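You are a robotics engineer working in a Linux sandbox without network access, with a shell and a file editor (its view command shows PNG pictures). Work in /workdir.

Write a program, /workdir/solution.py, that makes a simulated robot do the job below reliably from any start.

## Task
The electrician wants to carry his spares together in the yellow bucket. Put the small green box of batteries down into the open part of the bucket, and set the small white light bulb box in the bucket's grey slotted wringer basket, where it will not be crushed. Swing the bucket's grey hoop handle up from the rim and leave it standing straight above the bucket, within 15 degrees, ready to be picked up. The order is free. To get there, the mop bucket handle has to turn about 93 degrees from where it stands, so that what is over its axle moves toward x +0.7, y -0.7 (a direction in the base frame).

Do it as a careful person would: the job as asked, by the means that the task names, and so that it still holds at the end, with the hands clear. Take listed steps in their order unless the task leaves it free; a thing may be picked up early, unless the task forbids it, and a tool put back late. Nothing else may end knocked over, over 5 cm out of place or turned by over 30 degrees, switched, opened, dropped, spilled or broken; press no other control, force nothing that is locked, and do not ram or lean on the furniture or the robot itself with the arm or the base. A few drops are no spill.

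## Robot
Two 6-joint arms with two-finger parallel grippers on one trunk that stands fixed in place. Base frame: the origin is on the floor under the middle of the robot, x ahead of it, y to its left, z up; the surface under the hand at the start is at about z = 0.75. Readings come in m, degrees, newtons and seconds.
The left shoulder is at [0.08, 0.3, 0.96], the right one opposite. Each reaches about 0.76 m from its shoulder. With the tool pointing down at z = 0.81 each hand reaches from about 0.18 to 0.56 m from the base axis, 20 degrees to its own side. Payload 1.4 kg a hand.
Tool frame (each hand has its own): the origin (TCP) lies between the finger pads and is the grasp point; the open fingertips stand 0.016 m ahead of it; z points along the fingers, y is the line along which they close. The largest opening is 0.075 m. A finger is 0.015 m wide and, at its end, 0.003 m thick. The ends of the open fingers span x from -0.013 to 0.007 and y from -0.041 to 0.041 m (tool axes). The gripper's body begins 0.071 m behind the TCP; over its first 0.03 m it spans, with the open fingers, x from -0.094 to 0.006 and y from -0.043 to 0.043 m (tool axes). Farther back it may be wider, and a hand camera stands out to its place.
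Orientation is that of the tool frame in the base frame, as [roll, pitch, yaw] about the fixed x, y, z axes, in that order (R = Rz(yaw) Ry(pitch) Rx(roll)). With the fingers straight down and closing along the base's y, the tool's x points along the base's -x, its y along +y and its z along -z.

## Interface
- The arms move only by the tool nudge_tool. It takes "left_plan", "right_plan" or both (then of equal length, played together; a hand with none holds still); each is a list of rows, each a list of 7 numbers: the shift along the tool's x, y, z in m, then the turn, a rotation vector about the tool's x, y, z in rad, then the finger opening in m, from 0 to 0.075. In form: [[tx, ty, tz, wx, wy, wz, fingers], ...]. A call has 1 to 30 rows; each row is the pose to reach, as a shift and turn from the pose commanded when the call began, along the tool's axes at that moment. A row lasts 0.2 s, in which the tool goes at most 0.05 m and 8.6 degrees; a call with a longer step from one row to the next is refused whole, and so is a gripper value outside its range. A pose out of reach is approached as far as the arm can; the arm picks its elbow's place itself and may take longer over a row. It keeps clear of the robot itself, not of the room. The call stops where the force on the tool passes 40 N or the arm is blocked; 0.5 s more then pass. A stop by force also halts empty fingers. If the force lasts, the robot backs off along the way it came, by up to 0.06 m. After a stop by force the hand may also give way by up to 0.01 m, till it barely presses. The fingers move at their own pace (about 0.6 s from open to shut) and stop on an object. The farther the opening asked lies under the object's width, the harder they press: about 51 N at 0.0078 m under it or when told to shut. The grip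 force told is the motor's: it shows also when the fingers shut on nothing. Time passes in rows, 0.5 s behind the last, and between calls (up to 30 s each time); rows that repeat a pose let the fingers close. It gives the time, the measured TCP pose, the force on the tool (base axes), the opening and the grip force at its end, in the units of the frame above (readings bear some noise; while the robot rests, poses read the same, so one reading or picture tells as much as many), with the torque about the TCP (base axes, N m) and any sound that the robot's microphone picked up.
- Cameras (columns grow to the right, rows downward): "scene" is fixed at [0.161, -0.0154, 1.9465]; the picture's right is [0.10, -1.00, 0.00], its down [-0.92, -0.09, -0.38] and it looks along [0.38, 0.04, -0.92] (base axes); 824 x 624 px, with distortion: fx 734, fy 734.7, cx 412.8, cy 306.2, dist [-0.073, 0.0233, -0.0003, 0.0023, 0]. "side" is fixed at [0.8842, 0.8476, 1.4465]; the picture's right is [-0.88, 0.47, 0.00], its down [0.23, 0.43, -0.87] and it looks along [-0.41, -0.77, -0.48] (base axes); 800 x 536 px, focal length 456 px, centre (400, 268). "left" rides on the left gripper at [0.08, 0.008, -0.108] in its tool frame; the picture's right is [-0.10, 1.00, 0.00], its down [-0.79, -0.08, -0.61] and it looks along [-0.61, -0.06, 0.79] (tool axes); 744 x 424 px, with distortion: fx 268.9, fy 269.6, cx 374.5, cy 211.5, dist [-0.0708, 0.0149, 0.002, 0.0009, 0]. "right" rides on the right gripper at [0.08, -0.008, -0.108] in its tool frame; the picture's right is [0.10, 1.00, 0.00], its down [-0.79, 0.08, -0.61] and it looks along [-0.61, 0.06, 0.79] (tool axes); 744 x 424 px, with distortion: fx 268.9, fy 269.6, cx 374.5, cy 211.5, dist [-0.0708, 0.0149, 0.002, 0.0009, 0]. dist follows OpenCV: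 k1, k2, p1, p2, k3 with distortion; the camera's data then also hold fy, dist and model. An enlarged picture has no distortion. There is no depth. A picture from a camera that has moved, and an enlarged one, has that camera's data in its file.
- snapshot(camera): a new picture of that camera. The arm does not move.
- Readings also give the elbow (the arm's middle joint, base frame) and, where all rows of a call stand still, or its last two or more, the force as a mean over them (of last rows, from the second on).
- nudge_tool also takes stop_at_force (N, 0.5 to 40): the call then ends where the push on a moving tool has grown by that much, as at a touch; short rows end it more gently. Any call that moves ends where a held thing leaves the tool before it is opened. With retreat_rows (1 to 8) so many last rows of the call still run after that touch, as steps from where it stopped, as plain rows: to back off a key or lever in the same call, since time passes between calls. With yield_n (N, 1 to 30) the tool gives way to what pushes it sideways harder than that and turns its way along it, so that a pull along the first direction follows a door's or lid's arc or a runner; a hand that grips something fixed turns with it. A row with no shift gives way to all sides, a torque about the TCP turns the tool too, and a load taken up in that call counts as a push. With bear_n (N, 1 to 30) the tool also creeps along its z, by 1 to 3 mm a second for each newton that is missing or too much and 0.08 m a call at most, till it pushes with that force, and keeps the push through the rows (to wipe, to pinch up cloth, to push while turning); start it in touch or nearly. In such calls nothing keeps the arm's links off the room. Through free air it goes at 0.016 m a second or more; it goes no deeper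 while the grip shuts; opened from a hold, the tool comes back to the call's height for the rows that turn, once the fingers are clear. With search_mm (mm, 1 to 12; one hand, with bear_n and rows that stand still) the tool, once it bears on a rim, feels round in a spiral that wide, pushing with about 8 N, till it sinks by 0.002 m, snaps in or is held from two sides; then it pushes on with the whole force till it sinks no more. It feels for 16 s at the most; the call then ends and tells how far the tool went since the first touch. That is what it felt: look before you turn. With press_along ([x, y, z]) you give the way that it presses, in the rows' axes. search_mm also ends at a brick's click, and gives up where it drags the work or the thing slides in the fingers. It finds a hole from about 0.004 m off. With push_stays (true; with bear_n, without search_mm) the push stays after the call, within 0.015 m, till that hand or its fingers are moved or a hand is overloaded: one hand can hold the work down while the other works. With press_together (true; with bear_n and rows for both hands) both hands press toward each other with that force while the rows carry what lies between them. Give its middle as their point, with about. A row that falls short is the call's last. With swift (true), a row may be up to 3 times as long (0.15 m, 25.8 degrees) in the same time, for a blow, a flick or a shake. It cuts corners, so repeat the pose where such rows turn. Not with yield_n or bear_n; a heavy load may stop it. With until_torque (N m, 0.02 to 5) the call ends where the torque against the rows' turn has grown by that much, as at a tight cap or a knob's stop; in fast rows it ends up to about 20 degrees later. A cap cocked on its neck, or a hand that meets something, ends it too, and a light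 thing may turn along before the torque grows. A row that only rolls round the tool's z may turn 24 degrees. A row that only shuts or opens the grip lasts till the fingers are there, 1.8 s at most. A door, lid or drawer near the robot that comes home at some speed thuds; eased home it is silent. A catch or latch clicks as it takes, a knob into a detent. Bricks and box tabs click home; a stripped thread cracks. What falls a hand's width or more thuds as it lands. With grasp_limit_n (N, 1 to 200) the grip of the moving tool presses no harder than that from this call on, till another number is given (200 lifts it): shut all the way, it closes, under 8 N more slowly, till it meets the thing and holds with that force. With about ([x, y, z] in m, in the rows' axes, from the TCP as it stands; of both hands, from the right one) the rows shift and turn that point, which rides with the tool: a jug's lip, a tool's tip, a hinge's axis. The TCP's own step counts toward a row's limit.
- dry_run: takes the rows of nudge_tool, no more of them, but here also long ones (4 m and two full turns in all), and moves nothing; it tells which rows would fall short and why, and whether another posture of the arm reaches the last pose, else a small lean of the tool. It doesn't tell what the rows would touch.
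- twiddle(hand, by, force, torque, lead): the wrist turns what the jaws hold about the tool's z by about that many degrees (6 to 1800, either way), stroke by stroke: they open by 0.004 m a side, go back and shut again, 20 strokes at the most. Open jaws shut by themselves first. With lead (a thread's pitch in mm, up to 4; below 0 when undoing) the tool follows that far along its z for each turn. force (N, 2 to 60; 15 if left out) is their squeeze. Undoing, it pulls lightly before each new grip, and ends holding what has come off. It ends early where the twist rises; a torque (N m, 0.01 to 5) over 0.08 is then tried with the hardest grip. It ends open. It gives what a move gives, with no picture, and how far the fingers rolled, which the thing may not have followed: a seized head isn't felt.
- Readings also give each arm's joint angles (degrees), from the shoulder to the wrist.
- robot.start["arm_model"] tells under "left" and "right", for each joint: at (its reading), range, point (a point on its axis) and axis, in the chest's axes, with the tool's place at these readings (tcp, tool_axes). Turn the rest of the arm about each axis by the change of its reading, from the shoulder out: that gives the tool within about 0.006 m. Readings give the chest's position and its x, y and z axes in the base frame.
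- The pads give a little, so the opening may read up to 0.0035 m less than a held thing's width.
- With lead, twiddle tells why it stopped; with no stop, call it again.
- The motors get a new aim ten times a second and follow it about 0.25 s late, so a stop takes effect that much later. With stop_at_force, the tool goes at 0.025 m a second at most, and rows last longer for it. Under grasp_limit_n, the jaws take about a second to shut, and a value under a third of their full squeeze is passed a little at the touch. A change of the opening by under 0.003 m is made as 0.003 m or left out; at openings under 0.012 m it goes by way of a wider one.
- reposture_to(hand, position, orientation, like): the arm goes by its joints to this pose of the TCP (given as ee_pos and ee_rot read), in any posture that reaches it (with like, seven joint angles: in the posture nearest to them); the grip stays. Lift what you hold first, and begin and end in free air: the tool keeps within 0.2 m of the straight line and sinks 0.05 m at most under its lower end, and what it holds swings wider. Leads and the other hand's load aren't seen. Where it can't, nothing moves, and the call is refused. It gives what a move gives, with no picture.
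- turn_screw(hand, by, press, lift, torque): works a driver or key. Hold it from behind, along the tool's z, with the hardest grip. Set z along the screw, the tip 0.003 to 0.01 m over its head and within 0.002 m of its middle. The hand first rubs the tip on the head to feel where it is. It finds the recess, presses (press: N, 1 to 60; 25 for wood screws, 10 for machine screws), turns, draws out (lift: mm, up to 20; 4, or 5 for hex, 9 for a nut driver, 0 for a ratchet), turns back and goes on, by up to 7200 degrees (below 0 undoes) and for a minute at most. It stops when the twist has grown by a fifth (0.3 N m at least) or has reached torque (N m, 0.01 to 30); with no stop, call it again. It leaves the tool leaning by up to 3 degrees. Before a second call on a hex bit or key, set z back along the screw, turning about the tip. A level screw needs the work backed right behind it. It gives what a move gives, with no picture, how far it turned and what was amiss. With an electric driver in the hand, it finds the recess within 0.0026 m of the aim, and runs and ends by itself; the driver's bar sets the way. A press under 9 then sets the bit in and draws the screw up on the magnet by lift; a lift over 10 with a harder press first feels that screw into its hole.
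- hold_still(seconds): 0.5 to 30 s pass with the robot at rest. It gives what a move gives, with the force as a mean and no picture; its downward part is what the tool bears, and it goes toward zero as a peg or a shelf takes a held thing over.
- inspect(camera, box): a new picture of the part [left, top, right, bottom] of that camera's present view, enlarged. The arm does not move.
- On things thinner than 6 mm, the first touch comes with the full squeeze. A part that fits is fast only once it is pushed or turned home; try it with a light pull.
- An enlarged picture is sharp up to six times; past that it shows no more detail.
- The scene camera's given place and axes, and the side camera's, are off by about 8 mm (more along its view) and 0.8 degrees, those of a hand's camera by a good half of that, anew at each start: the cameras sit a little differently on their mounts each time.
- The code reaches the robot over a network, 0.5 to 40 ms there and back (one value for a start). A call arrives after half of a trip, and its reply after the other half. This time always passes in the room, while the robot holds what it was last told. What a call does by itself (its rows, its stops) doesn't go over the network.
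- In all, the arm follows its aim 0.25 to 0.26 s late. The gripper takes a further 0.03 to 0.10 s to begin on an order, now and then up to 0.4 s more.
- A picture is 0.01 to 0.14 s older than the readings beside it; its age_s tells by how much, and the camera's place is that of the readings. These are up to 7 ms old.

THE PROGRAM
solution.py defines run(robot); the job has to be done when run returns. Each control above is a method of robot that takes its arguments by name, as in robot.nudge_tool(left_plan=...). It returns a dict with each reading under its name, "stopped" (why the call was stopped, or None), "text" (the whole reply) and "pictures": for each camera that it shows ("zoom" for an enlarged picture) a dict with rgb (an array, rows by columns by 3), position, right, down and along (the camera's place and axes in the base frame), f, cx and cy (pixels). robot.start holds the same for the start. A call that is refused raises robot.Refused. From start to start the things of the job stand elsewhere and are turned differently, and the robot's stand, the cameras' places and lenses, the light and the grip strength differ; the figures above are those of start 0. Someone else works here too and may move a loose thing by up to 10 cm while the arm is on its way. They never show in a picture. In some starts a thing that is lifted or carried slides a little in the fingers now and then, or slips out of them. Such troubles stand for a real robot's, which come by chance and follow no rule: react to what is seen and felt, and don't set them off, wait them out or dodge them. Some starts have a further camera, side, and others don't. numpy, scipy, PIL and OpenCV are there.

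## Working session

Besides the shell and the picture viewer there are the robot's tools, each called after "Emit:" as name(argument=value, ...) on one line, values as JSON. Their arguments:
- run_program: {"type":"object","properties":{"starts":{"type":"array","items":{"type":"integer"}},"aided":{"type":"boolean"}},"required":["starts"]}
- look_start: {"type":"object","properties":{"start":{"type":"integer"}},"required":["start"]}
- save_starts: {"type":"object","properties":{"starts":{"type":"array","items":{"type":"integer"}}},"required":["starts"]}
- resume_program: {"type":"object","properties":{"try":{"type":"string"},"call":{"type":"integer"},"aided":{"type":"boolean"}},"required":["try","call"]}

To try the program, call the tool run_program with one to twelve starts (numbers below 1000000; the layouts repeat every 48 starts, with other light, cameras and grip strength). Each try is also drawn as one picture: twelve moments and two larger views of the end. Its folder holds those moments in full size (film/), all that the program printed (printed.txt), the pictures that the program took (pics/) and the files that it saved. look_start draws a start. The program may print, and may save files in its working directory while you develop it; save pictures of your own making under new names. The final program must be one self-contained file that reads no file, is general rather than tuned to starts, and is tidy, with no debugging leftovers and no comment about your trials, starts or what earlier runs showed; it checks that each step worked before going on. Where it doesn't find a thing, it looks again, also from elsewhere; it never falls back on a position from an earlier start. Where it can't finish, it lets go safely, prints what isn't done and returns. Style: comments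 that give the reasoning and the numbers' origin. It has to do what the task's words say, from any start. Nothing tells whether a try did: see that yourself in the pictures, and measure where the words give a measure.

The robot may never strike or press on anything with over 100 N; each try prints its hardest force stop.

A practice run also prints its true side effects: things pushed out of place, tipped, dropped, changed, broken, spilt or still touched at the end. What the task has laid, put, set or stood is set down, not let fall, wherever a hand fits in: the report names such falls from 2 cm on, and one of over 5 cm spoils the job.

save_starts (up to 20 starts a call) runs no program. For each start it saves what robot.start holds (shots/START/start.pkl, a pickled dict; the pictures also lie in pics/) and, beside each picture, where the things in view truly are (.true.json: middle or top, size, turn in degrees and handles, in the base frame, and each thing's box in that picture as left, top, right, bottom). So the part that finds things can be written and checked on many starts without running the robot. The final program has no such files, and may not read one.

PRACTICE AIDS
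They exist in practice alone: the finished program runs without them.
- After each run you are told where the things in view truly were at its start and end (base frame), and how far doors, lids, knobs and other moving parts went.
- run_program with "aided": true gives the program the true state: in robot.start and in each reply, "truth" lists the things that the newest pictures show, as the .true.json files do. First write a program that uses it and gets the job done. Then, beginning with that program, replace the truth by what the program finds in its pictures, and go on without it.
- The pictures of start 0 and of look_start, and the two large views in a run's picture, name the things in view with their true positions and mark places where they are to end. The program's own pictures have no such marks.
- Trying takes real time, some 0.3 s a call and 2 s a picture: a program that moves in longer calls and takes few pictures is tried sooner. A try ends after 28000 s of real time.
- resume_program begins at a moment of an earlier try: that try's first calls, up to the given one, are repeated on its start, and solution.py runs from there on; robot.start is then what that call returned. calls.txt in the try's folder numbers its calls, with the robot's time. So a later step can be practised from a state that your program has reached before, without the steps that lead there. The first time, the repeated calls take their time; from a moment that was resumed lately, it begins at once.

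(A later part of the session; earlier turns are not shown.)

```bash
cd /workdir/dev; ls; ls src; wc -l src/*; cat lib.py; cat src/a_base.py
```

```text
a.png
b.png
common.py
dry.py
fitb.py
gen1.py
hand.pkl
handfit.py
kin.py
lib.py
lib0.py
o1.txt
o2.txt
opt1.py
opt2.py
opt3.py
ov0.png
ov1.png
ov2.png
ov3.png
path1.py
shape.py
shape2.py
src
t1.py
t10.py
t11.py
t12.py
t13.py
t14.py
t15.py
t16.pkl
t16.py
t17.py
t18.py
t2.py
t3.py
t4.py
t5.py
t6.py
t7.py
t8.pkl
t8.py
t9.py
vis.py
a_base.py
b_vision.py
c_models.py
d_boxes.py
e_body.py
f_plan.py
g_scene.py
   88 src/a_base.py
  275 src/b_vision.py
  112 src/c_models.py
  133 src/d_boxes.py
  132 src/e_body.py
   59 src/f_plan.py
  182 src/g_scene.py
  981 total
import glob,pickle,time
import numpy as np
exec(''.join(open(f).read() for f in sorted(glob.glob('/workdir/dev/src/*.py'))))
from common import load,tile,save,gam
np.set_printoptions(suppress=True,linewidth=220,precision=4)
def tool(r,h): return pose(r[h+'_ee_pos'],Rotation.from_euler('xyz',r[h+'_ee_rot'],degrees=True).as_matrix())
def shot(run,tag):
    a,r=pickle.load(open(f'/workdir/runs/{run}/shot_{tag}.pkl','rb')); k,c=list(r['pictures'].items())[0]; return a,k,c,r
def overlay(pic,shape,view,box=None,scale=2,im=None):
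    P,n,y=shape.outline(pic,view); uv=pic.project(apply(view,P)); off=offsets(pic,uv,n,y,4)
    if box is None: box=[0,0,pic.size[1],pic.size[0]]
    box=[max(0,int(b)) for b in box]
    if im is None: im=cv2.resize(gam(pic.colour.clip(0,255),.65)[box[1]:box[3],box[0]:box[2]],None,fx=scale,fy=scale,interpolation=cv2.INTER_CUBIC)
    for q,o in zip((uv-box[:2]+.5)*scale-.5,off):
        cv2.circle(im,(int(round(q[0])),int(round(q[1]))),2 if scale>=2 else 1,(0,255,0) if abs(o)<1.5 else (255,0,255) if o>50 else (255,0,0) if o>0 else (0,0,255),-1)
    return im
from itertools import product

import cv2
import numpy as np
from scipy.linalg import block_diag
from scipy.optimize import minimize
from scipy.spatial import cKDTree
from scipy.spatial.transform import Rotation

# ---------------------------------------------------------------- geometry
# Poses are 4x4 matrices; lengths are in m and angles in degrees.

UP = np.array([0.0, 0.0, 1.0])
TABLE = 0.75  # height of the table top, as the task gives it
OPEN = 0.075  # the gripper's largest opening


def pose(position=(0, 0, 0), rotation=np.eye(3)):
    out = np.eye(4)
    out[:3, :3], out[:3, 3] = rotation, position
    return out


def shift(x=0.0, y=0.0, z=0.0):
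    return pose((x, y, z))


def turn(axis, degrees):
    """A turn about an axis; an array of angles gives an array of turns."""
    i, j = {"x": (1, 2), "y": (2, 0), "z": (0, 1)}[axis]
    c, s = np.cos(np.radians(degrees)), np.sin(np.radians(degrees))
    out = np.eye(4) + np.zeros(np.shape(degrees) + (4, 4))
    out[..., i, i], out[..., i, j], out[..., j, i], out[..., j, j] = c, -s, s, c
    return out


def nudged(step):
    """The pose of a shift (m) and a rotation vector (rad)."""
    return pose(step[:3], Rotation.from_rotvec(step[3:]).as_matrix())


def step_of(a):
    return np.r_[a[:3, 3], Rotation.from_matrix(a[:3, :3]).as_rotvec()]


def inverse(a):
    return pose(-a[:3, :3].T @ a[:3, 3], a[:3, :3].T)


def apply(a, points):
    """Points moved by a pose, or by each of an array of poses."""
    return np.asarray(points) @ np.swapaxes(a[..., :3, :3], -1, -2) + (a[:3, 3] if a.ndim == 2 else a[..., None, :3, 3])


def unit(v):
    return v / (np.linalg.norm(v, axis=-1, keepdims=True) + 1e-12)


def heading(v):
    return np.degrees(np.arctan2(v[1], v[0]))


def wrap(degrees, period=360):
    return (degrees + period / 2) % period - period / 2


def standing(place):
    """The pose of a thing at place = (x, y, yaw); its z is the base frame's."""
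    return shift(place[0], place[1]) @ turn("z", place[2])



def pointing(position, azimuth, tilt, roll=0.0):
    """A tool pose whose fingers lean by tilt from straight down toward azimuth.

    With no roll they close horizontally, and the hand's camera is on their lower side.
    """
    return pose(position) @ turn("z", azimuth) @ turn("y", 180 - tilt) @ turn("z", roll)


def apart(a, b):
    """The distance and the angle between two poses."""
    cosine = ((a[:3, :3] * b[:3, :3]).sum() - 1) / 2
    return np.linalg.norm(a[:3, 3] - b[:3, 3]), np.degrees(np.arccos(np.clip(cosine, -1, 1)))


def ramp(x, low, high):
    return np.clip((x - low) / (high - low), 0, 1)
```

```bash
cd /workdir/dev; cat src/b_vision.py src/c_models.py
```

```text
# ---------------------------------------------------------------- pictures

def sample(image, uv):
    """The image's values at the points uv, interpolated."""
    flat = np.asarray(uv, np.float32).reshape(-1, 2)
    # cv2.remap takes maps of limited size only, so fold the list into rows.
    folded = np.resize(flat, (len(flat) // 1000 + 1, 1000, 2))
    out = cv2.remap(image, folded, None, cv2.INTER_LINEAR, borderMode=cv2.BORDER_REPLICATE)
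    return out.reshape(-1, *image.shape[2:])[:len(flat)].reshape(*np.shape(uv)[:-1], *image.shape[2:])


def yellowness(colour):
    """About 0.3 on the bucket and under 0.15 on wood; a ratio, so that shade does not change it."""
    r, g, b = np.moveaxis(colour, -1, 0)
    return (np.minimum(r, g) - b - 0.5 * np.abs(g - 0.8 * r)) / (r + g + 10)


class Edges:
    """Edge points of a picture with their normals, searchable by place and direction."""
    BINS = 16

    def __init__(self, uv, normal, size):
        self.uv, self.normal, self.size, self.fields = uv, normal, size, None

    def distance(self, uv, normal):
        """Pixels from each of uv to the nearest edge that faces about the same way."""
        height, width = self.size
        if self.fields is None:
            self.fields = np.empty((self.BINS, height, width), np.float32)
            for k in range(self.BINS):
                angle = 2 * np.pi * k / self.BINS
                col, row = self.uv[self.normal @ [np.cos(angle), np.sin(angle)] > 0.94].round().astype(int).T
                free = np.ones(self.size, np.uint8)
                free[row, col] = 0
                self.fields[k] = np.minimum(cv2.distanceTransform(free, cv2.DIST_L2, 3), 99)
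        k = np.round(np.arctan2(normal[..., 1], normal[..., 0]) / (2 * np.pi) * self.BINS).astype(int) % self.BINS
        col, row = np.moveaxis(uv.round().astype(int), -1, 0)
        return self.fields[k, row.clip(0, height - 1), col.clip(0, width - 1)]

    def offset(self, uv, normal, reach):
        """Pixels along each normal to the nearest like edge; 99 where there is none within reach."""
        if not len(self.uv) or not len(uv):
            return np.full(len(uv), 99.0)
        weight = 2.2 * reach  # so that a normal which is 26 degrees off is out of reach
        tree = cKDTree(np.hstack([self.uv, weight * self.normal]), balanced_tree=False)
        far, k = tree.query(np.hstack([uv, weight * normal]))
        return np.where(far < reach, ((self.uv[k] - uv) * normal).sum(1), 99.0)


def told_pose(data):
    axes = np.array([data["right"], data["down"], data["along"]], float).T
    return pose(data["position"], Rotation.from_matrix(axes).as_matrix())


class Picture:
    """One camera picture: its lens and its edges. camera(unknowns) is the pose that it was taken from."""

    def __init__(self, data, camera=None):
        self.camera = camera
        self.colour = cv2.GaussianBlur(np.asarray(data["rgb"], np.float32), (0, 0), 1.0)
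        self.size = self.colour.shape[:2]
        self.focal = np.array([data["f"], data.get("fy") or data["f"]])
        self.centre = np.array([data["cx"], data["cy"]])
        self.dist = np.zeros(5) if data.get("dist") is None else np.array(data["dist"], float)
        self.hidden = np.zeros(self.size, np.uint8)
        uv, normal = self.find_edges()
        self.plain = Edges(np.vstack([uv, uv]), np.vstack([normal, -normal]), self.size)
        # Yellow edges have their normals pointing out of the yellow.
        back, front = (yellowness(sample(self.colour, uv + d * normal)) for d in (-3, 3))
        keep = (np.maximum(back, front) > 0.17) & (np.minimum(back, front) < 0.21) & (np.abs(back - front) > 0.06)
        self.yellow = Edges(uv[keep], (normal * np.sign(back - front)[:, None])[keep], self.size)

    def find_edges(self):
        """Ridges of the colour gradient, placed between pixels by a parabola."""
        gx, gy = (cv2.Sobel(self.colour, cv2.CV_32F, k, 1 - k, scale=1 / 8) for k in (1, 0))
        xx, yy, xy = (gx * gx).sum(2), (gy * gy).sum(2), (gx * gy).sum(2)
        strength = np.sqrt((xx + yy + np.hypot(xx - yy, 2 * xy)) / 2)
        # Most of a picture is flat, so the median gradient is its grain.
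        row, col = np.nonzero(strength[3:-3, 3:-3] > max(1.5, 2 * np.median(strength)))
        row, col = row + 3, col + 3
        angle = 0.5 * np.arctan2(2 * xy[row, col], xx[row, col] - yy[row, col])
        uv, normal = np.stack([col, row], 1).astype(float), np.stack([np.cos(angle), np.sin(angle)], 1)
        low, mid, high = sample(strength, uv - normal), strength[row, col], sample(strength, uv + normal)
        k = (mid > low) & (mid >= high)
        return uv[k] + normal[k] * (0.5 * (low - high)[k] / (low + high - 2 * mid)[k])[:, None], normal[k]

    def distort(self, xy):
        k1, k2, p1, p2, k3 = self.dist
        x, y = xy[..., 0], xy[..., 1]
        r = x * x + y * y
        gain = 1 + r * (k1 + r * (k2 + r * k3))
        return np.stack([x * gain + 2 * p1 * x * y + p2 * (r + 2 * x * x),
                         y * gain + 2 * p2 * x * y + p1 * (r + 2 * y * y)], -1)

    def project(self, points):
        """Pixels of points in the camera's frame."""
        xy = points[..., :2] / np.maximum(points[..., 2:], 0.005)
        return self.distort(xy.clip(-3, 3)) * self.focal + self.centre

    def rays(self, uv):
        """Directions in the camera's frame of the pixels uv."""
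        xy = seen = (np.asarray(uv) - self.centre) / self.focal
        for _ in range(10):
            xy = xy + seen - self.distort(xy)
        return np.concatenate([xy, np.ones_like(xy[..., :1])], -1)

    def hide(self, points):
        """Marks what lies within these points of the camera's frame as covered."""
        cv2.fillConvexPoly(self.hidden, cv2.convexHull(self.project(points).astype(np.int32)), 1)

    def shows(self, uv):
        height, width = self.size
        col, row = np.moveaxis(uv.round().astype(int), -1, 0)
        inside = (col > 4) & (col < width - 5) & (row > 4) & (row < height - 5)
        return inside & (self.hidden[row.clip(0, height - 1), col.clip(0, width - 1)] == 0)


# ---------------------------------------------------------------- shapes

YELLOW, GREY, BAND = 1, 2, 3  # labels of faces: an outline runs where the label changes


def grid_faces(grid):
    return np.stack([grid[:-1, :-1], grid[:-1, 1:], grid[1:, 1:], grid[1:, :-1]], 2).reshape(-1, 4, 3)


def patch(corners, n=6):
    """A four-cornered patch as n by n faces."""
    a, b, c, d = np.asarray(corners, float)
    s, t = np.meshgrid(*[np.linspace(0, 1, n + 1)] * 2)
    s, t = s[..., None], t[..., None]
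    return grid_faces((1 - t) * (a + s * (b - a)) + t * (d + s * (c - d)))


def cuboid(low, high, n=6):
    """The six sides of a box, each as n by n faces."""
    corners = np.array([[x, y, z] for x in (low[0], high[0]) for y in (low[1], high[1]) for z in (low[2], high[2])])
    sides = ((0, 1, 3, 2), (4, 5, 7, 6), (0, 1, 5, 4), (2, 3, 7, 6), (0, 2, 6, 4), (1, 3, 7, 5))
    return [patch(corners[list(side)], n) for side in sides]


def swept(profile, centre=0.0, arc=360, n=48):
    """A profile of (half length, half width, height) swept round an oval."""
    a, b, z = np.asarray(profile, float).T[..., None]
    t = np.radians(np.linspace(0, arc, n + 1))
    return grid_faces(np.stack([centre + a * np.cos(t), b * np.sin(t), z + 0 * t], -1))


class Shape:
    """A rigid thing as small labelled faces, of which it tells the outline that a camera sees."""

    def __init__(self, parts):
        self.faces = np.concatenate([faces for faces, _ in parts])
        self.labels = np.concatenate([np.full(len(faces), label) for faces, label in parts])
        start, end = self.faces.reshape(-1, 3), np.roll(self.faces, -1, 1).reshape(-1, 3)
        keys = np.column_stack([((start + end) / 2 + 1e-7).round(5), self.labels.repeat(4)])
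        _, self.first, self.shared = np.unique(keys, axis=0, return_index=True, return_inverse=True)
        self.start, self.end = start[self.first], end[self.first]

    def draw(self, picture, view):
        """Which face each pixel shows (-1 for none), painted from far to near, and how far each face is."""
        points = apply(view, self.faces)
        corners = (16 * picture.project(points)).round().astype(np.int32)
        far = np.linalg.norm(points.mean(1), axis=1)
        image = np.full(picture.size, -1, np.int32)
        order = np.argsort(-far)
        for k in order[points[order, :, 2].min(1) > 0.005]:
            cv2.fillConvexPoly(image, corners[k], int(k), cv2.LINE_8, 4)
        return image, far

    def outline(self, picture, view):
        """Points of the visible outline, their normals in the picture, and which of them bound yellow."""
        image, far = self.draw(picture, view)
        corners = picture.project(apply(view, self.faces))
        along = np.roll(corners, -1, 1) - corners
        outward = unit(along[..., ::-1] * [1, -1])
        outward *= np.sign((outward * (corners + along / 2 - corners.mean(1, keepdims=True))).sum(2, keepdims=True))
        # The faces at an edge lie on both sides of it within a surface, and on one side at an outline.
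        normal = np.zeros((len(self.first), 2))
        np.add.at(normal, self.shared.ravel(), outward.reshape(-1, 2))
        length = np.linalg.norm(along, axis=2).ravel()[self.first].clip(0, 150)
        length *= (np.linalg.norm(normal, axis=1) > 0.5) & (apply(view, self.start)[:, 2] > 0.02)
        # One point every 4 pixels along those edges.
        at = np.interp(np.arange(2, length.sum() - 1, 4), np.r_[0, length.cumsum()], np.arange(len(length) + 1))
        edge = at.astype(int)
        points = self.start[edge] + (self.end - self.start)[edge] * (at % 1)[:, None]
        uv = picture.project(apply(view, points))
        keep = picture.shows(uv)
        points, uv, face, normal = points[keep], uv[keep], self.first[edge[keep]] // 4, unit(normal[edge[keep]])
        inner, outer = (image[tuple((uv + d * normal).round().astype(int).T[::-1])] for d in (-1.5, 2.5))
        own, beyond = self.labels[face], np.where(outer < 0, 0, self.labels[outer])
        keep = ((inner >= 0) & (self.labels[inner] == own) & (far[inner] > far[face] - 0.06) & (beyond != own)
                & ((outer < 0) | (far[outer] > far[face] - 0.005)))
        normal[beyond == YELLOW] *= -1
        return points[keep], normal[keep], ((own == YELLOW) | (beyond == YELLOW))[keep]


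def search(shape, picture, view, spread, rng):
    """The step of a shape's pose, of covariance spread, that lays its outline best on the edges.

    Random poses are drawn, and drawn again round the best of them, with an ever sharper measure.
    """
    points, normal, yellow = shape.outline(picture, view)
    if len(points) < 10:
        return np.zeros(6)
    k = rng.permutation(len(points))[:130]
    points, normal, yellow = points[k], normal[k], yellow[k]
    # Colour makes a yellow edge far less likely to be mistaken than a plain one.
    weights = np.where(yellow, 3.0, 1.0) / np.where(yellow, 3.0, 1.0).sum()
    values, vectors = np.linalg.eigh(spread)
    root = vectors * np.sqrt(values.clip(0))
    draws = rng.normal(size=(3000, 6))
    for blur, scatter in ((7, 0.4), (5, 0.25), (3.5, 0.14), (2.5, 0.07), (2, 0)):
        steps = draws @ root.T
        moved = points @ Rotation.from_rotvec(steps[:, 3:]).as_matrix().transpose(0, 2, 1) + steps[:, None, :3]
        uv = picture.project(apply(view, moved))
        far = np.empty(uv.shape[:2])
        for edges, k in ((picture.yellow, yellow), (picture.plain, ~yellow)):
            if k.any():
                far[:, k] = edges.distance(uv[:, k], normal[k])
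        merit = 1 / (1 + (far / blur) ** 2) @ weights - 0.003 * (draws ** 2).sum(1)
        best = draws[np.argsort(-merit)[:40]]
        draws = np.vstack([best, best.repeat(25, 0) + scatter * rng.normal(size=(1000, 6))])
    return root @ best[0]


def derivative(view_of, x):
    """How a shape's pose steps, in its own frame, with each of the unknowns x."""
    back = inverse(view_of(x))
    return np.stack([step_of(back @ view_of(x + 1e-5 * e)) for e in np.eye(len(x))], 1) / 1e-5


def offsets(picture, uv, normal, yellow, reach):
    out = np.empty(len(uv))
    for edges, k in ((picture.yellow, yellow), (picture.plain, ~yellow)):
        out[k] = edges.offset(uv[k], normal[k], reach)
    return out


def fit(shape, picture, view_of, mean, cov, tries=2):
    """Fits unknowns x, on which the shape's pose view_of(x) before the camera depends, to the edges.

    mean and cov are what is known of x beforehand. Returns the share of the outline that
    then lies within 1.5 pixels of an edge, and the new mean and cov.
    """
    rng = np.random.default_rng(0)
    start = derivative(view_of, mean)
    spread = start @ cov @ start.T
    prior = np.linalg.inv(cov)
    best = 0.0, mean, cov
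    for _ in range(tries):
        step = search(shape, picture, view_of(mean), spread, rng)
        x = mean + cov @ start.T @ np.linalg.solve(spread + 1e-10 * np.eye(6), step)
        for k, reach in enumerate((8, 8, 6, 4, 4, 3, 3, 3)):
            view = view_of(x)
            if k % 2 == 0:
                points, normal, yellow = shape.outline(picture, view)
                slope = derivative(view_of, x)
            if len(points) < 20:
                break
            uv = picture.project(apply(view, points))
            off = offsets(picture, uv, normal, yellow, reach)
            jac = np.stack([((picture.project(apply(view @ nudged(1e-5 * e), points)) - uv) * normal).sum(1)
                            for e in np.eye(6)], 1) @ slope / 1e-5
            # Neighbouring points err together: count the outline as 60 measures of reach / 4 pixels.
            weight = 60 / max(len(off), 60) / (reach / 4) ** 2 / (1 + (2.5 * off / reach) ** 2) ** 2 * (off < 99)
            information = jac.T @ (jac * weight[:, None]) + prior
            x = x + np.linalg.solve(information, jac.T @ (weight * off) - prior @ (x - mean))
        else:
            share = np.mean(np.abs(off) < 1.5)
            if share > best[0]:
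                best = share, x, np.linalg.inv(information)
    return best



# ---------------------------------------------------------------- the bucket
# Its frame has x toward the open part and y toward the side where the hoop lies; its heights are
# the base frame's. Its measures come from fitting this model to pictures taken from all round.

LIP = np.array([0.1853, 0.1358, 1.0122])  # half length, half width and height of the lip's middle
HOOP = np.array([0.1959, 0.1437, 0.996])  # half length and radius of the hoop's middle line, height of its axle
HOOP_SECTION = (0.008, 0.0035)  # half its width and half its thickness
HOOP_AT_REST = 93.0  # degrees from upright toward +y, as the task gives it
BASKET = -0.065  # x of the basket's axis
BASKET_FLOOR, BUCKET_FLOOR = 0.907, 0.754


def hoop_frame(angle):
    """The hoop's frame in the bucket's: x along the axle, y to the hoop's top."""
    return shift(z=HOOP[2]) @ turn("x", 90 - angle)


def section(a, b, z, w, h, c=0.0015):
    """A ring's profile round (a, b, z): a rectangle of half sizes w and h whose corners are cut by c."""
    corners = ((w, c - h), (w, h - c), (w - c, h), (c - w, h), (-w, h - c), (-w, c - h), (c - w, -h), (w - c, -h))
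    return [(a + i, b + i, z + j) for i, j in corners + corners[:1]]


def hoop_faces():
    return swept(section(*HOOP[:2], 0, *HOOP_SECTION), arc=180, n=40)


def bucket_shape(hoop):
    foot, top = (0.1573, 0.1153, TABLE), (0.1746, 0.1333, 1.01)
    wall = swept(np.vstack([np.linspace((0, 0, TABLE), foot, 4)[:-1], np.linspace(foot, top, 12)]))
    lip = swept(section(*LIP, 0.0033, 0.0058), n=72)
    cone = np.linspace((0.0632, 0.0632, BASKET_FLOOR), (0.1046, 0.1046, 1.035), 7)
    basket = swept(np.vstack([(0, 0, BASKET_FLOOR), cone]), BASKET, n=40)
    rim = swept(section(0.1079, 0.1079, 1.0393, 0.004, 0.0028), BASKET)
    clips = [cuboid((x0, y0, 1.0173), (x1, y1, 1.0383), 3) for x0, y0, x1, y1 in (
        (-0.0892, 0.108, -0.0408, 0.1317), (-0.0892, -0.1317, -0.0408, -0.108), (-0.1932, -0.0242, -0.174, 0.0242))]
    return Shape([(wall, YELLOW), (lip, YELLOW), (basket, GREY), (rim, GREY),
                  (np.concatenate(sum(clips, [])), GREY), (apply(hoop_frame(hoop), hoop_faces()), BAND)])


def grey(colour):
    r, _, b = np.moveaxis(np.log(colour + 6), -1, 0)
    return ramp(r - b, 0.35, 0.2) * ramp(b, 3.6, 4.0)


def hoop_angle(picture, view):
    """The angle at which the hoop of a bucket at pose view before the camera shows as a grey band between edges."""
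    band = Shape([(hoop_faces(), BAND)])
    t = np.radians(np.arange(15, 166, 3))
    middle = np.stack([HOOP[0] * np.cos(t), HOOP[1] * np.sin(t), 0 * t], 1)

    def merit(angle):
        at = view @ hoop_frame(angle)
        points, normal, _ = band.outline(picture, at)
        far = picture.plain.distance(picture.project(apply(at, points)), normal)
        tint = grey(sample(picture.colour, picture.project(apply(at, middle)))).mean()
        return (1 / (1 + (far / 2) ** 2)).sum() / (len(far) + 20) * (0.5 + tint)

    return max(np.arange(-HOOP_AT_REST, HOOP_AT_REST + 1, 1.5), key=merit)


def bucket_guess(picture, camera):
    """A rough place of the bucket in a picture from above: where its lip and basket explain the colours."""
    t = np.radians(np.arange(0, 360, 10))
    ring = lambda a, b, z, centre=0.0: np.stack([centre + a * np.cos(t), b * np.sin(t), z + 0 * t], 1)
    open_part = np.array([(u, v, 1.01) for u in (0.08, 0.11, 0.14) for v in (-0.06, -0.03, 0, 0.03, 0.06)])
    wanted = [(open_part, 1.0), (ring(0.183, 0.133, 1.015)[np.cos(t) > 0], 1.0),
              (ring(0.1, 0.1, 1.04, BASKET), -1.0), (ring(0.06, 0.06, 1.04, BASKET), -0.5), (ring(0.2, 0.15, 1.0), -0.3)]
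    points = np.vstack([p for p, _ in wanted])
    weights = np.concatenate([np.full(len(p), w / len(p)) for p, w in wanted])
    yellow = cv2.GaussianBlur(ramp(yellowness(picture.colour), 0.15, 0.22), (0, 0), 2)
    basket = cv2.GaussianBlur(grey(picture.colour), (0, 0), 2)
    grid = np.mgrid[0.2:0.9:0.015, -0.5:0.5:0.015].reshape(2, -1).T
    found = []
    for yaw in range(0, 360, 10):
        world = apply(turn("z", yaw), points) + np.insert(grid, 2, 0, 1)[:, None]
        uv = picture.project(apply(inverse(camera), world))
        merit = sample(yellow, uv) @ weights + sample(basket, uv) @ (-weights * (weights < -0.01))
        found.append((merit.max(), np.r_[grid[merit.argmax()], yaw]))
    return max(found, key=lambda item: item[0])[1]


def beyond_oval(x, y, a, b):
    """About how far (x, y) lies outside the oval of half axes a and b."""
    size = np.hypot(x / a, y / b) + 1e-9
    return (size - 1) * size / (np.hypot(x / a ** 2, y / b ** 2) + 1e-9)


def beyond_corner(a, b):
    """The signed distance from a corner, given the distances a and b beyond its two faces."""
    return np.hypot(a.clip(0), b.clip(0)) + np.minimum(np.maximum(a, b), 0)


def bucket_gap(points, hoop, inside=False):
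    """How far points in the bucket's frame are from its wall, basket and hoop.

    With inside, all but the open part and the air above counts as solid.
    """
    x, y, z = np.moveaxis(points, -1, 0)
    rise = z.clip(TABLE, 1.018) - TABLE
    wall = beyond_oval(x, y, 0.1543 + 0.0664 * rise, 0.1123 + 0.0692 * rise)  # from its inner face
    cone = np.hypot(x - BASKET, y) - np.interp(z, (BASKET_FLOOR, 1.025, 1.04), (0.065, 0.103, 0.112))
    if inside:
        return np.minimum(beyond_corner(-wall, z - 1.018), beyond_corner(cone, np.maximum(z - 1.042, 0.903 - z)))
    thick = np.interp(z, (0.99, 1.005), (0.004, 0.014))
    _, out, across = np.moveaxis(apply(inverse(hoop_frame(hoop)), points), -1, 0)
    band = np.maximum(np.abs(beyond_oval(x, out, *HOOP[:2])) - HOOP_SECTION[0], -out)
    return np.minimum.reduce([beyond_corner(np.maximum(-wall, wall - thick), z - 1.018),
                              beyond_corner(np.maximum(cone, -cone - 0.007), np.maximum(z - 1.042, 0.903 - z)),
                              beyond_corner(band, np.abs(across) - HOOP_SECTION[1])])
```

```bash
cd /workdir/dev; cat src/d_boxes.py src/e_body.py
```

```text
# ---------------------------------------------------------------- the two boxes

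def green(colour):
    r, g, b = np.moveaxis(np.log(colour + 6), -1, 0)
    return ramp(g - r, -0.02, 0.1) * ramp(g - b, 0.15, 0.3)


def blue(colour):
    r, _, b = np.moveaxis(np.log(colour + 6), -1, 0)
    return ramp(b - r, 0.0, 0.25)


def pale(colour):
    """White card, also in the warm shade: brighter than the floor and less brown than the table."""
    r, _, b = np.moveaxis(np.log(colour + 6), -1, 0)
    return ramp(b, 3.3, 3.9) * ramp(r - b, 0.6, 0.25) * ramp(r - b, -0.2, 0.0)


class Box:
    """A carton: a cuboid round its own middle, with a main colour and perhaps a blue band under its top."""

    def __init__(self, name, size, colour, band=False):
        self.name, self.size, self.colour, self.band = name, np.array(size), colour, band
        self.normals = np.vstack([np.eye(3), -np.eye(3)])
        sides = [(i, j) for i in range(6) for j in range(i) if (i - j) % 3]
        steps = np.linspace(-0.82, 0.82, 8)[:, None]
        # Points along the twelve edges, with the two sides that meet there.
        self.sides = np.repeat(sides, 8, 0)
        along = np.cross(self.normals[self.sides[:, 0]], self.normals[self.sides[:, 1]])
        self.along, self.points = along, (self.normals[self.sides].sum(1) + along * np.tile(steps, (12, 1))) * self.size / 2
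        # Nine spots on each side, and three on the band of each upright side.
        grid = np.array([(a, b) for a in (-0.6, 0, 0.6) for b in (-0.6, 0, 0.6)])
        self.spots = np.vstack([np.insert(grid, k % 3, self.normals[k].sum(), 1) for k in range(6)]) * self.size / 2
        self.spot_side = np.arange(6).repeat(9)
        self.on_band = (self.spot_side % 3 != 2) & (self.spots[:, 2] > 0.01) & band
        self.spots[self.on_band, 2] = self.size[2] / 2 - 0.005

    def seen(self, picture, views):
        """For many poses: how squarely each side is seen, and the edge points' pixels, normals and weights."""
        turned, middle = views[:, :3, :3].transpose(0, 2, 1), views[:, None, :3, 3]
        facing = -(self.normals @ turned * unit(self.normals * self.size / 2 @ turned + middle)).sum(2)
        uv, ahead = (picture.project((self.points + d * self.along) @ turned + middle) for d in (0, 0.004))
        normal = unit(ahead - uv)[..., ::-1] * [1, -1]
        length = np.linalg.norm(ahead - uv, axis=2) * np.abs(self.along @ self.size)
        pair = facing[:, self.sides]
        # An edge between two visible sides shows only by shading, so it counts less than the outline.
        weight = length * (pair.max(2) > 0) * np.where(pair.min(2) > 0, 0.4, 1.0)
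        return facing, uv, normal, weight

    def outline(self, picture, view):
        _, uv, normal, weight = (a[0] for a in self.seen(picture, view[None]))
        keep = (weight > 0.15 * weight.max()) & picture.shows(uv)
        return self.points[keep], normal[keep], np.zeros(keep.sum(), bool)

    def likeness(self, picture, views, blur):
        """From 0 to 1, how well the picture shows the box at each of the poses."""
        facing, uv, normal, weight = self.seen(picture, views)
        shown = picture.shows(uv)
        weight = weight / weight.sum(1, keepdims=True).clip(1e-9)
        near = lambda at: 1 / (1 + (picture.plain.distance(at, normal) / blur) ** 2)
        # Print and slots have edges everywhere: an edge counts less when there are more just outside it.
        outward = normal * np.sign((normal * (uv - uv.mean(1, keepdims=True))).sum(2, keepdims=True))
        outside = uv + (2.5 * blur + 2) * outward
        edges = (weight * np.where(shown, near(uv) * (1 - 0.5 * near(outside)), 0.35)).sum(1)
        spots = picture.project(self.spots @ views[:, :3, :3].transpose(0, 2, 1) + views[:, None, :3, 3])
        colours, area = sample(picture.colour, spots), facing[:, self.spot_side].clip(0) * picture.shows(spots)
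        inside = (self.colour(colours) * area * ~self.on_band).sum(1) / ((area * ~self.on_band).sum(1) + 0.5)
        around = (weight * self.colour(sample(picture.colour, outside))).sum(1)
        band = (blue(colours) * area * self.on_band).sum(1) / ((area * self.on_band).sum(1) + 0.5)
        return edges * (0.3 + 0.7 * ramp(inside, 0, 0.6)) * (1 - 0.4 * around) * (1 + 0.3 * band)

    def candidates(self, picture, camera, near, radius, floor=TABLE):
        """The likeliest poses of the box on a floor within radius of the point near, as (likeness, pose)."""
        # It may have fallen over, but that is less likely than that it stands.
        rests = [(1.0, np.eye(4)), (0.85, turn("x", 90))] + [(0.85, turn("y", -90))] * (not self.band)
        found = [(odds * likeness, at) for odds, rest in rests for likeness, at in self.resting(
            picture, camera, near, radius, shift(z=floor + np.abs(rest[2, :3]) @ self.size / 2) @ rest)]
        return sorted(found, key=lambda item: -item[0])

    def resting(self, picture, camera, near, radius, rest):
        """The likeliest poses that come from the pose rest by sliding and turning: from a grid, then refined."""
        base, rng = inverse(camera), np.random.default_rng(0)

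        def poses(places):
            out = turn("z", places[:, 2])
            out[:, :2, 3] = places[:, :2]
            return out @ rest

        grid = near[:2] + np.mgrid[-radius:radius:0.008, -radius:radius:0.008].reshape(2, -1).T
        middles = apply(base, np.insert(grid, 2, rest[2, 3], 1))
        uv = picture.project(middles)
        tint = cv2.blur(self.colour(picture.colour), (7, 7))
        keep = picture.shows(uv) & (middles[:, 2] > 0.05) & (np.linalg.norm(grid - near[:2], axis=1) < radius)
        keep &= sample(tint, uv) > 0.15
        if not keep.any():
            return []
        pixel = np.median(np.linalg.norm(middles[keep], axis=1)) / picture.focal[0]
        period = 180 if not self.band else 90 if rest[2, 2] > 0.5 else 360
        places = np.array([(x, y, yaw) for x, y in grid[keep] for yaw in range(0, period, 15)])
        merit = np.concatenate([self.likeness(picture, base @ poses(part), max(2, 0.004 / pixel))
                                for part in np.array_split(places, len(places) // 2000 + 1)])
        found = []
        for _ in range(8):
            if merit.max() <= 0:
                break
            best = places[merit.argmax()]
            alike = np.abs(wrap(places[:, 2] - best[2], period)) < 40
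            merit[alike & (np.linalg.norm(places[:, :2] - best[:2], axis=1) < 0.02)] = 0
            for scatter in (1.0, 0.5, 0.2):
                trials = np.vstack([best, best + scatter * rng.normal(size=(150, 3)) * [0.004, 0.004, 6]])
                likeness = self.likeness(picture, base @ poses(trials), max(1.2, 0.002 / pixel))
                best = trials[likeness.argmax()]
            found.append((likeness.max(), standing(best) @ rest))
        return found

    def close_up(self, picture, camera, near, radius):
        """The box's pose in a hand's picture, or None. Its height is free, since the camera's is a little off."""
        spread = np.diag([0.005, 0.005, 0.004, 0.01, 0.01, 0.08]) ** 2
        fits = []
        for _, at in self.candidates(picture, camera, near, radius)[:3]:
            place, rest = pose(at[:3, 3]), pose(rotation=at[:3, :3])
            _, step, _ = fit(self, picture, lambda x: inverse(camera) @ place @ nudged(x) @ rest, np.zeros(6), spread, 1)
            at = place @ nudged(step) @ rest
            fits.append((self.likeness(picture, (inverse(camera) @ at)[None], 2.0)[0], at))
        likeness, at = max(fits, key=lambda item: item[0], default=(0, None))
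        return at if likeness > LIKE else None


LIKE = 0.42  # the boxes reach a likeness of 0.45 to 0.8, other things stay under 0.4
BATTERY = Box("battery box", (0.08, 0.04, 0.06), green)
BULB = Box("bulb box", (0.05, 0.05, 0.1), pale, band=True)


# ---------------------------------------------------------------- the arm's build
# Joints q are the six that move, from the shoulder out; side is +1 for the left arm and -1 for
# the right. Lengths and ranges are those of robot.start["arm_model"].

UPPER_ARM, FOREARM, WRIST, HAND = 0.264, (-0.06, 0, 0.245), 0.0739, (0.044, 0, 0.1665)
# The ranges less a few degrees. The elbow is straight at 14 degrees, where the arm cannot be steered.
LOW, HIGH = np.array([-80, -85, 22, -86, 5, -115]), np.array([80, 115, 172, 86, 175, 115])


def shoulder(side):
    return np.array([0.06, 0.3 * side, 0.96])


def links(q, side):
    """The frames of the forearm's end, the wrist and the tool, for joints q or an array of them."""
    q = np.moveaxis(q, -1, 0)
    forearm = (pose(shoulder(side)) @ turn("z", -side * q[0]) @ shift(x=0.02) @ turn("y", q[1])
               @ shift(z=UPPER_ARM) @ turn("y", q[2]) @ pose(FOREARM))
    wrist = forearm @ turn("y", q[3]) @ shift(z=WRIST)
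    return forearm, wrist, wrist @ turn("x", side * (90 - q[4])) @ turn("z", -side * q[5]) @ pose(HAND)


def forward(q, side):
    return links(q, side)[2]


def joints_for(tool, side):
    """The joints that give a tool pose; if it is too far, those of the straight arm."""
    wrist = apply(tool, np.negative(HAND)) - shoulder(side)
    swing = heading(wrist)
    m = (turn("z", -swing) @ tool)[:3, :3]
    pitch = np.arctan2(m[0, 2], m[2, 2]) % (2 * np.pi)
    out, up = np.hypot(*wrist[:2]) - 0.02 - WRIST * np.sin(pitch), wrist[2] - WRIST * np.cos(pitch)
    lower = np.linalg.norm(FOREARM)
    bend = np.arccos(np.clip((out ** 2 + up ** 2 - UPPER_ARM ** 2 - lower ** 2) / (2 * UPPER_ARM * lower), -1, 1))
    q2 = np.arctan2(out, up) - np.arctan2(lower * np.sin(bend), UPPER_ARM + lower * np.cos(bend))
    q3 = bend - np.arctan2(FOREARM[0], FOREARM[2])
    return np.degrees([-side * np.radians(swing), q2, q3, pitch - q2 - q3,
                       np.pi / 2 + side * np.arcsin(m[1, 2].clip(-1, 1)), -side * np.arctan2(m[1, 0], m[1, 1])])


def leeway(q):
    """Degrees from the nearest end of a joint's range; below zero if out of reach."""
    return np.minimum(q - LOW, HIGH - q).min(-1)


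def block(low, high, spacing):
    """Points on the surface of a box."""
    axes = [np.linspace(a, b, int(np.ceil((b - a) / spacing)) + 1) for a, b in zip(low, high)]
    points = np.array(list(product(*axes)))
    return points[((points == points.min(0)) | (points == points.max(0))).any(1)]


def tube(radius, low, high):
    """Points on a tube along z."""
    t = np.radians(np.arange(0, 360, 36))
    heights = np.linspace(low, high, int((high - low) / 0.02) + 1)
    return np.vstack([np.stack([radius * np.cos(t), radius * np.sin(t), z + 0 * t], 1) for z in heights])


# The task gives the fingertips and the gripper's plate; the rest is measured from pictures of the arm.
FINGER = np.array([(x, thick, z) for z, back, thick in ((0.016, -0.013, 0.003), (-0.018, -0.044, 0.009),
                                                        (-0.057, -0.094, 0.024)) for x in (back, 0.007)])
PALM = np.vstack([block((-0.094, -0.044, -0.09), (0.006, 0.044, -0.071), 0.03),
                  block((-0.094, -0.015, -0.115), (-0.07, 0.015, -0.1), 0.05),
                  tube(0.029, -0.197, -0.09) + [-0.044, 0, 0]])
CAMERA = np.vstack([apply(shift(0.0885, 0.008, -0.119) @ turn("y", -37.7), block([-0.011] * 3, [0.011] * 3, 0.03)),
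                    block((0, 0, -0.128), (0.075, 0.009, -0.12), 0.015)])
MOTORS = np.vstack([apply(turn("y", 90), tube(0.029, -0.088, -0.03)),
                    block((-0.088, -0.016, -0.045), (-0.03, 0.016, -0.044), 0.05),
                    apply(shift(z=-WRIST) @ turn("x", 90), tube(0.034, -0.045, 0.045))])
SLEEVE = block((-0.01, -0.03, -0.18), (0.028, 0.03, -0.03), 0.03)


def hand_points(side, opening):
    """Points on the hand in the tool frame; with no opening given, without the fingers."""
    fingers = [] if opening is None else [(FINGER + [0, opening / 2, 0]) * [1, sign, 1] for sign in (-1, 1)]
    return np.vstack([PALM, CAMERA * [1, side, 1], *fingers])


def body(q, side, hand):
    """Where the forearm, the wrist and the points hand of the tool frame are at joints q."""
    return np.concatenate([apply(frame, points) for frame, points in zip(links(q, side), (SLEEVE, MOTORS, hand))], -2)


def told_mount(side):
    """A hand camera's pose in its tool frame, as the task gives it."""
    along = unit(np.array([-0.6092, -0.06 * side, 0.7908]))
    down = unit(np.cross(along, [-0.098 * side, 0.995, 0]))
    return pose((0.08, 0.008 * side, -0.108), np.stack([np.cross(down, along), down, along], 1))


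class Fingers:
    """The outline of the open fingers as their own camera sees it: a target to calibrate that camera."""
    # Chains of corners, measured from many hand pictures: (x, distance outside the pad, z) in the
    # tool frame. The first chains belong to the finger away from the camera's side, the others to the near one.
    FAR = ([(.0058, .003, .016), (.0062, .0075, -.0121), (.0066, .0246, -.054), (.0067, .0246, -.0618)],
           [(.004, 0, .016), (-.0076, 0, .015), (-.0454, 0, -.0397)],
           [(.0006, -.0017, -.0711), (-.0009, -.0326, -.0703)])
    NEAR = ([(.0051, .0031, .016), (.006, .0073, -.0114), (.0053, .0237, -.0491), (.0039, .0249, -.0651)],
            [(-.0078, 0, .0158), (-.0411, 0, -.0378)],
            [(.0069, -.032, -.064), (.0069, -.013, -.0641)])

    def __init__(self, side):
        chains = [(np.array(chain) + [0, OPEN / 2, 0]) * [1, sign * side, 1]
                  for sign, group in ((-1, self.FAR), (1, self.NEAR)) for chain in group]
        start, along = np.vstack([c[:-1] for c in chains]), np.vstack([np.diff(c, axis=0) for c in chains])
        self.along = along.repeat(8, 0)
        self.points = start.repeat(8, 0) + self.along * np.tile(np.linspace(0.12, 0.88, 8), len(start))[:, None]

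    def outline(self, picture, view):
        here, ahead = (picture.project(apply(view, self.points + d * self.along)) for d in (0, 0.01))
        return self.points, unit(ahead - here)[:, ::-1] * [1, -1], np.zeros(len(here), bool)


def calibrated_mount(picture, side):
    """The camera's true pose in its tool frame, from a picture of the open fingers."""
    told = told_mount(side)
    spread = np.diag([0.003, 0.003, 0.006, 0.005, 0.005, 0.005]) ** 2  # a good half of the fixed cameras' error
    share, step, _ = fit(Fingers(side), picture, lambda x: inverse(told @ nudged(x)), np.zeros(6), spread, tries=3)
    return told @ nudged(step) if share > 0.5 else told


def hide_hand(picture, mount, opening):
    """Marks the part of a hand's picture that its own fingers and palm cover."""
    finger = np.array([(.009, -.002, .019), (.009, .006, .019), (.009, .028, -.05), (.009, .028, -.075),
                       (-.012, -.002, .019), (-.09, -.002, -.06), (.009, -.002, -.075)]) + [0, opening / 2, 0]
    palm = [(.009, -.06, -.06), (.009, .06, -.06), (.02, .06, -.11), (.02, -.06, -.11)]
    for part in (finger, finger * [1, -1, 1], palm):
        picture.hide(apply(inverse(mount), part))
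```

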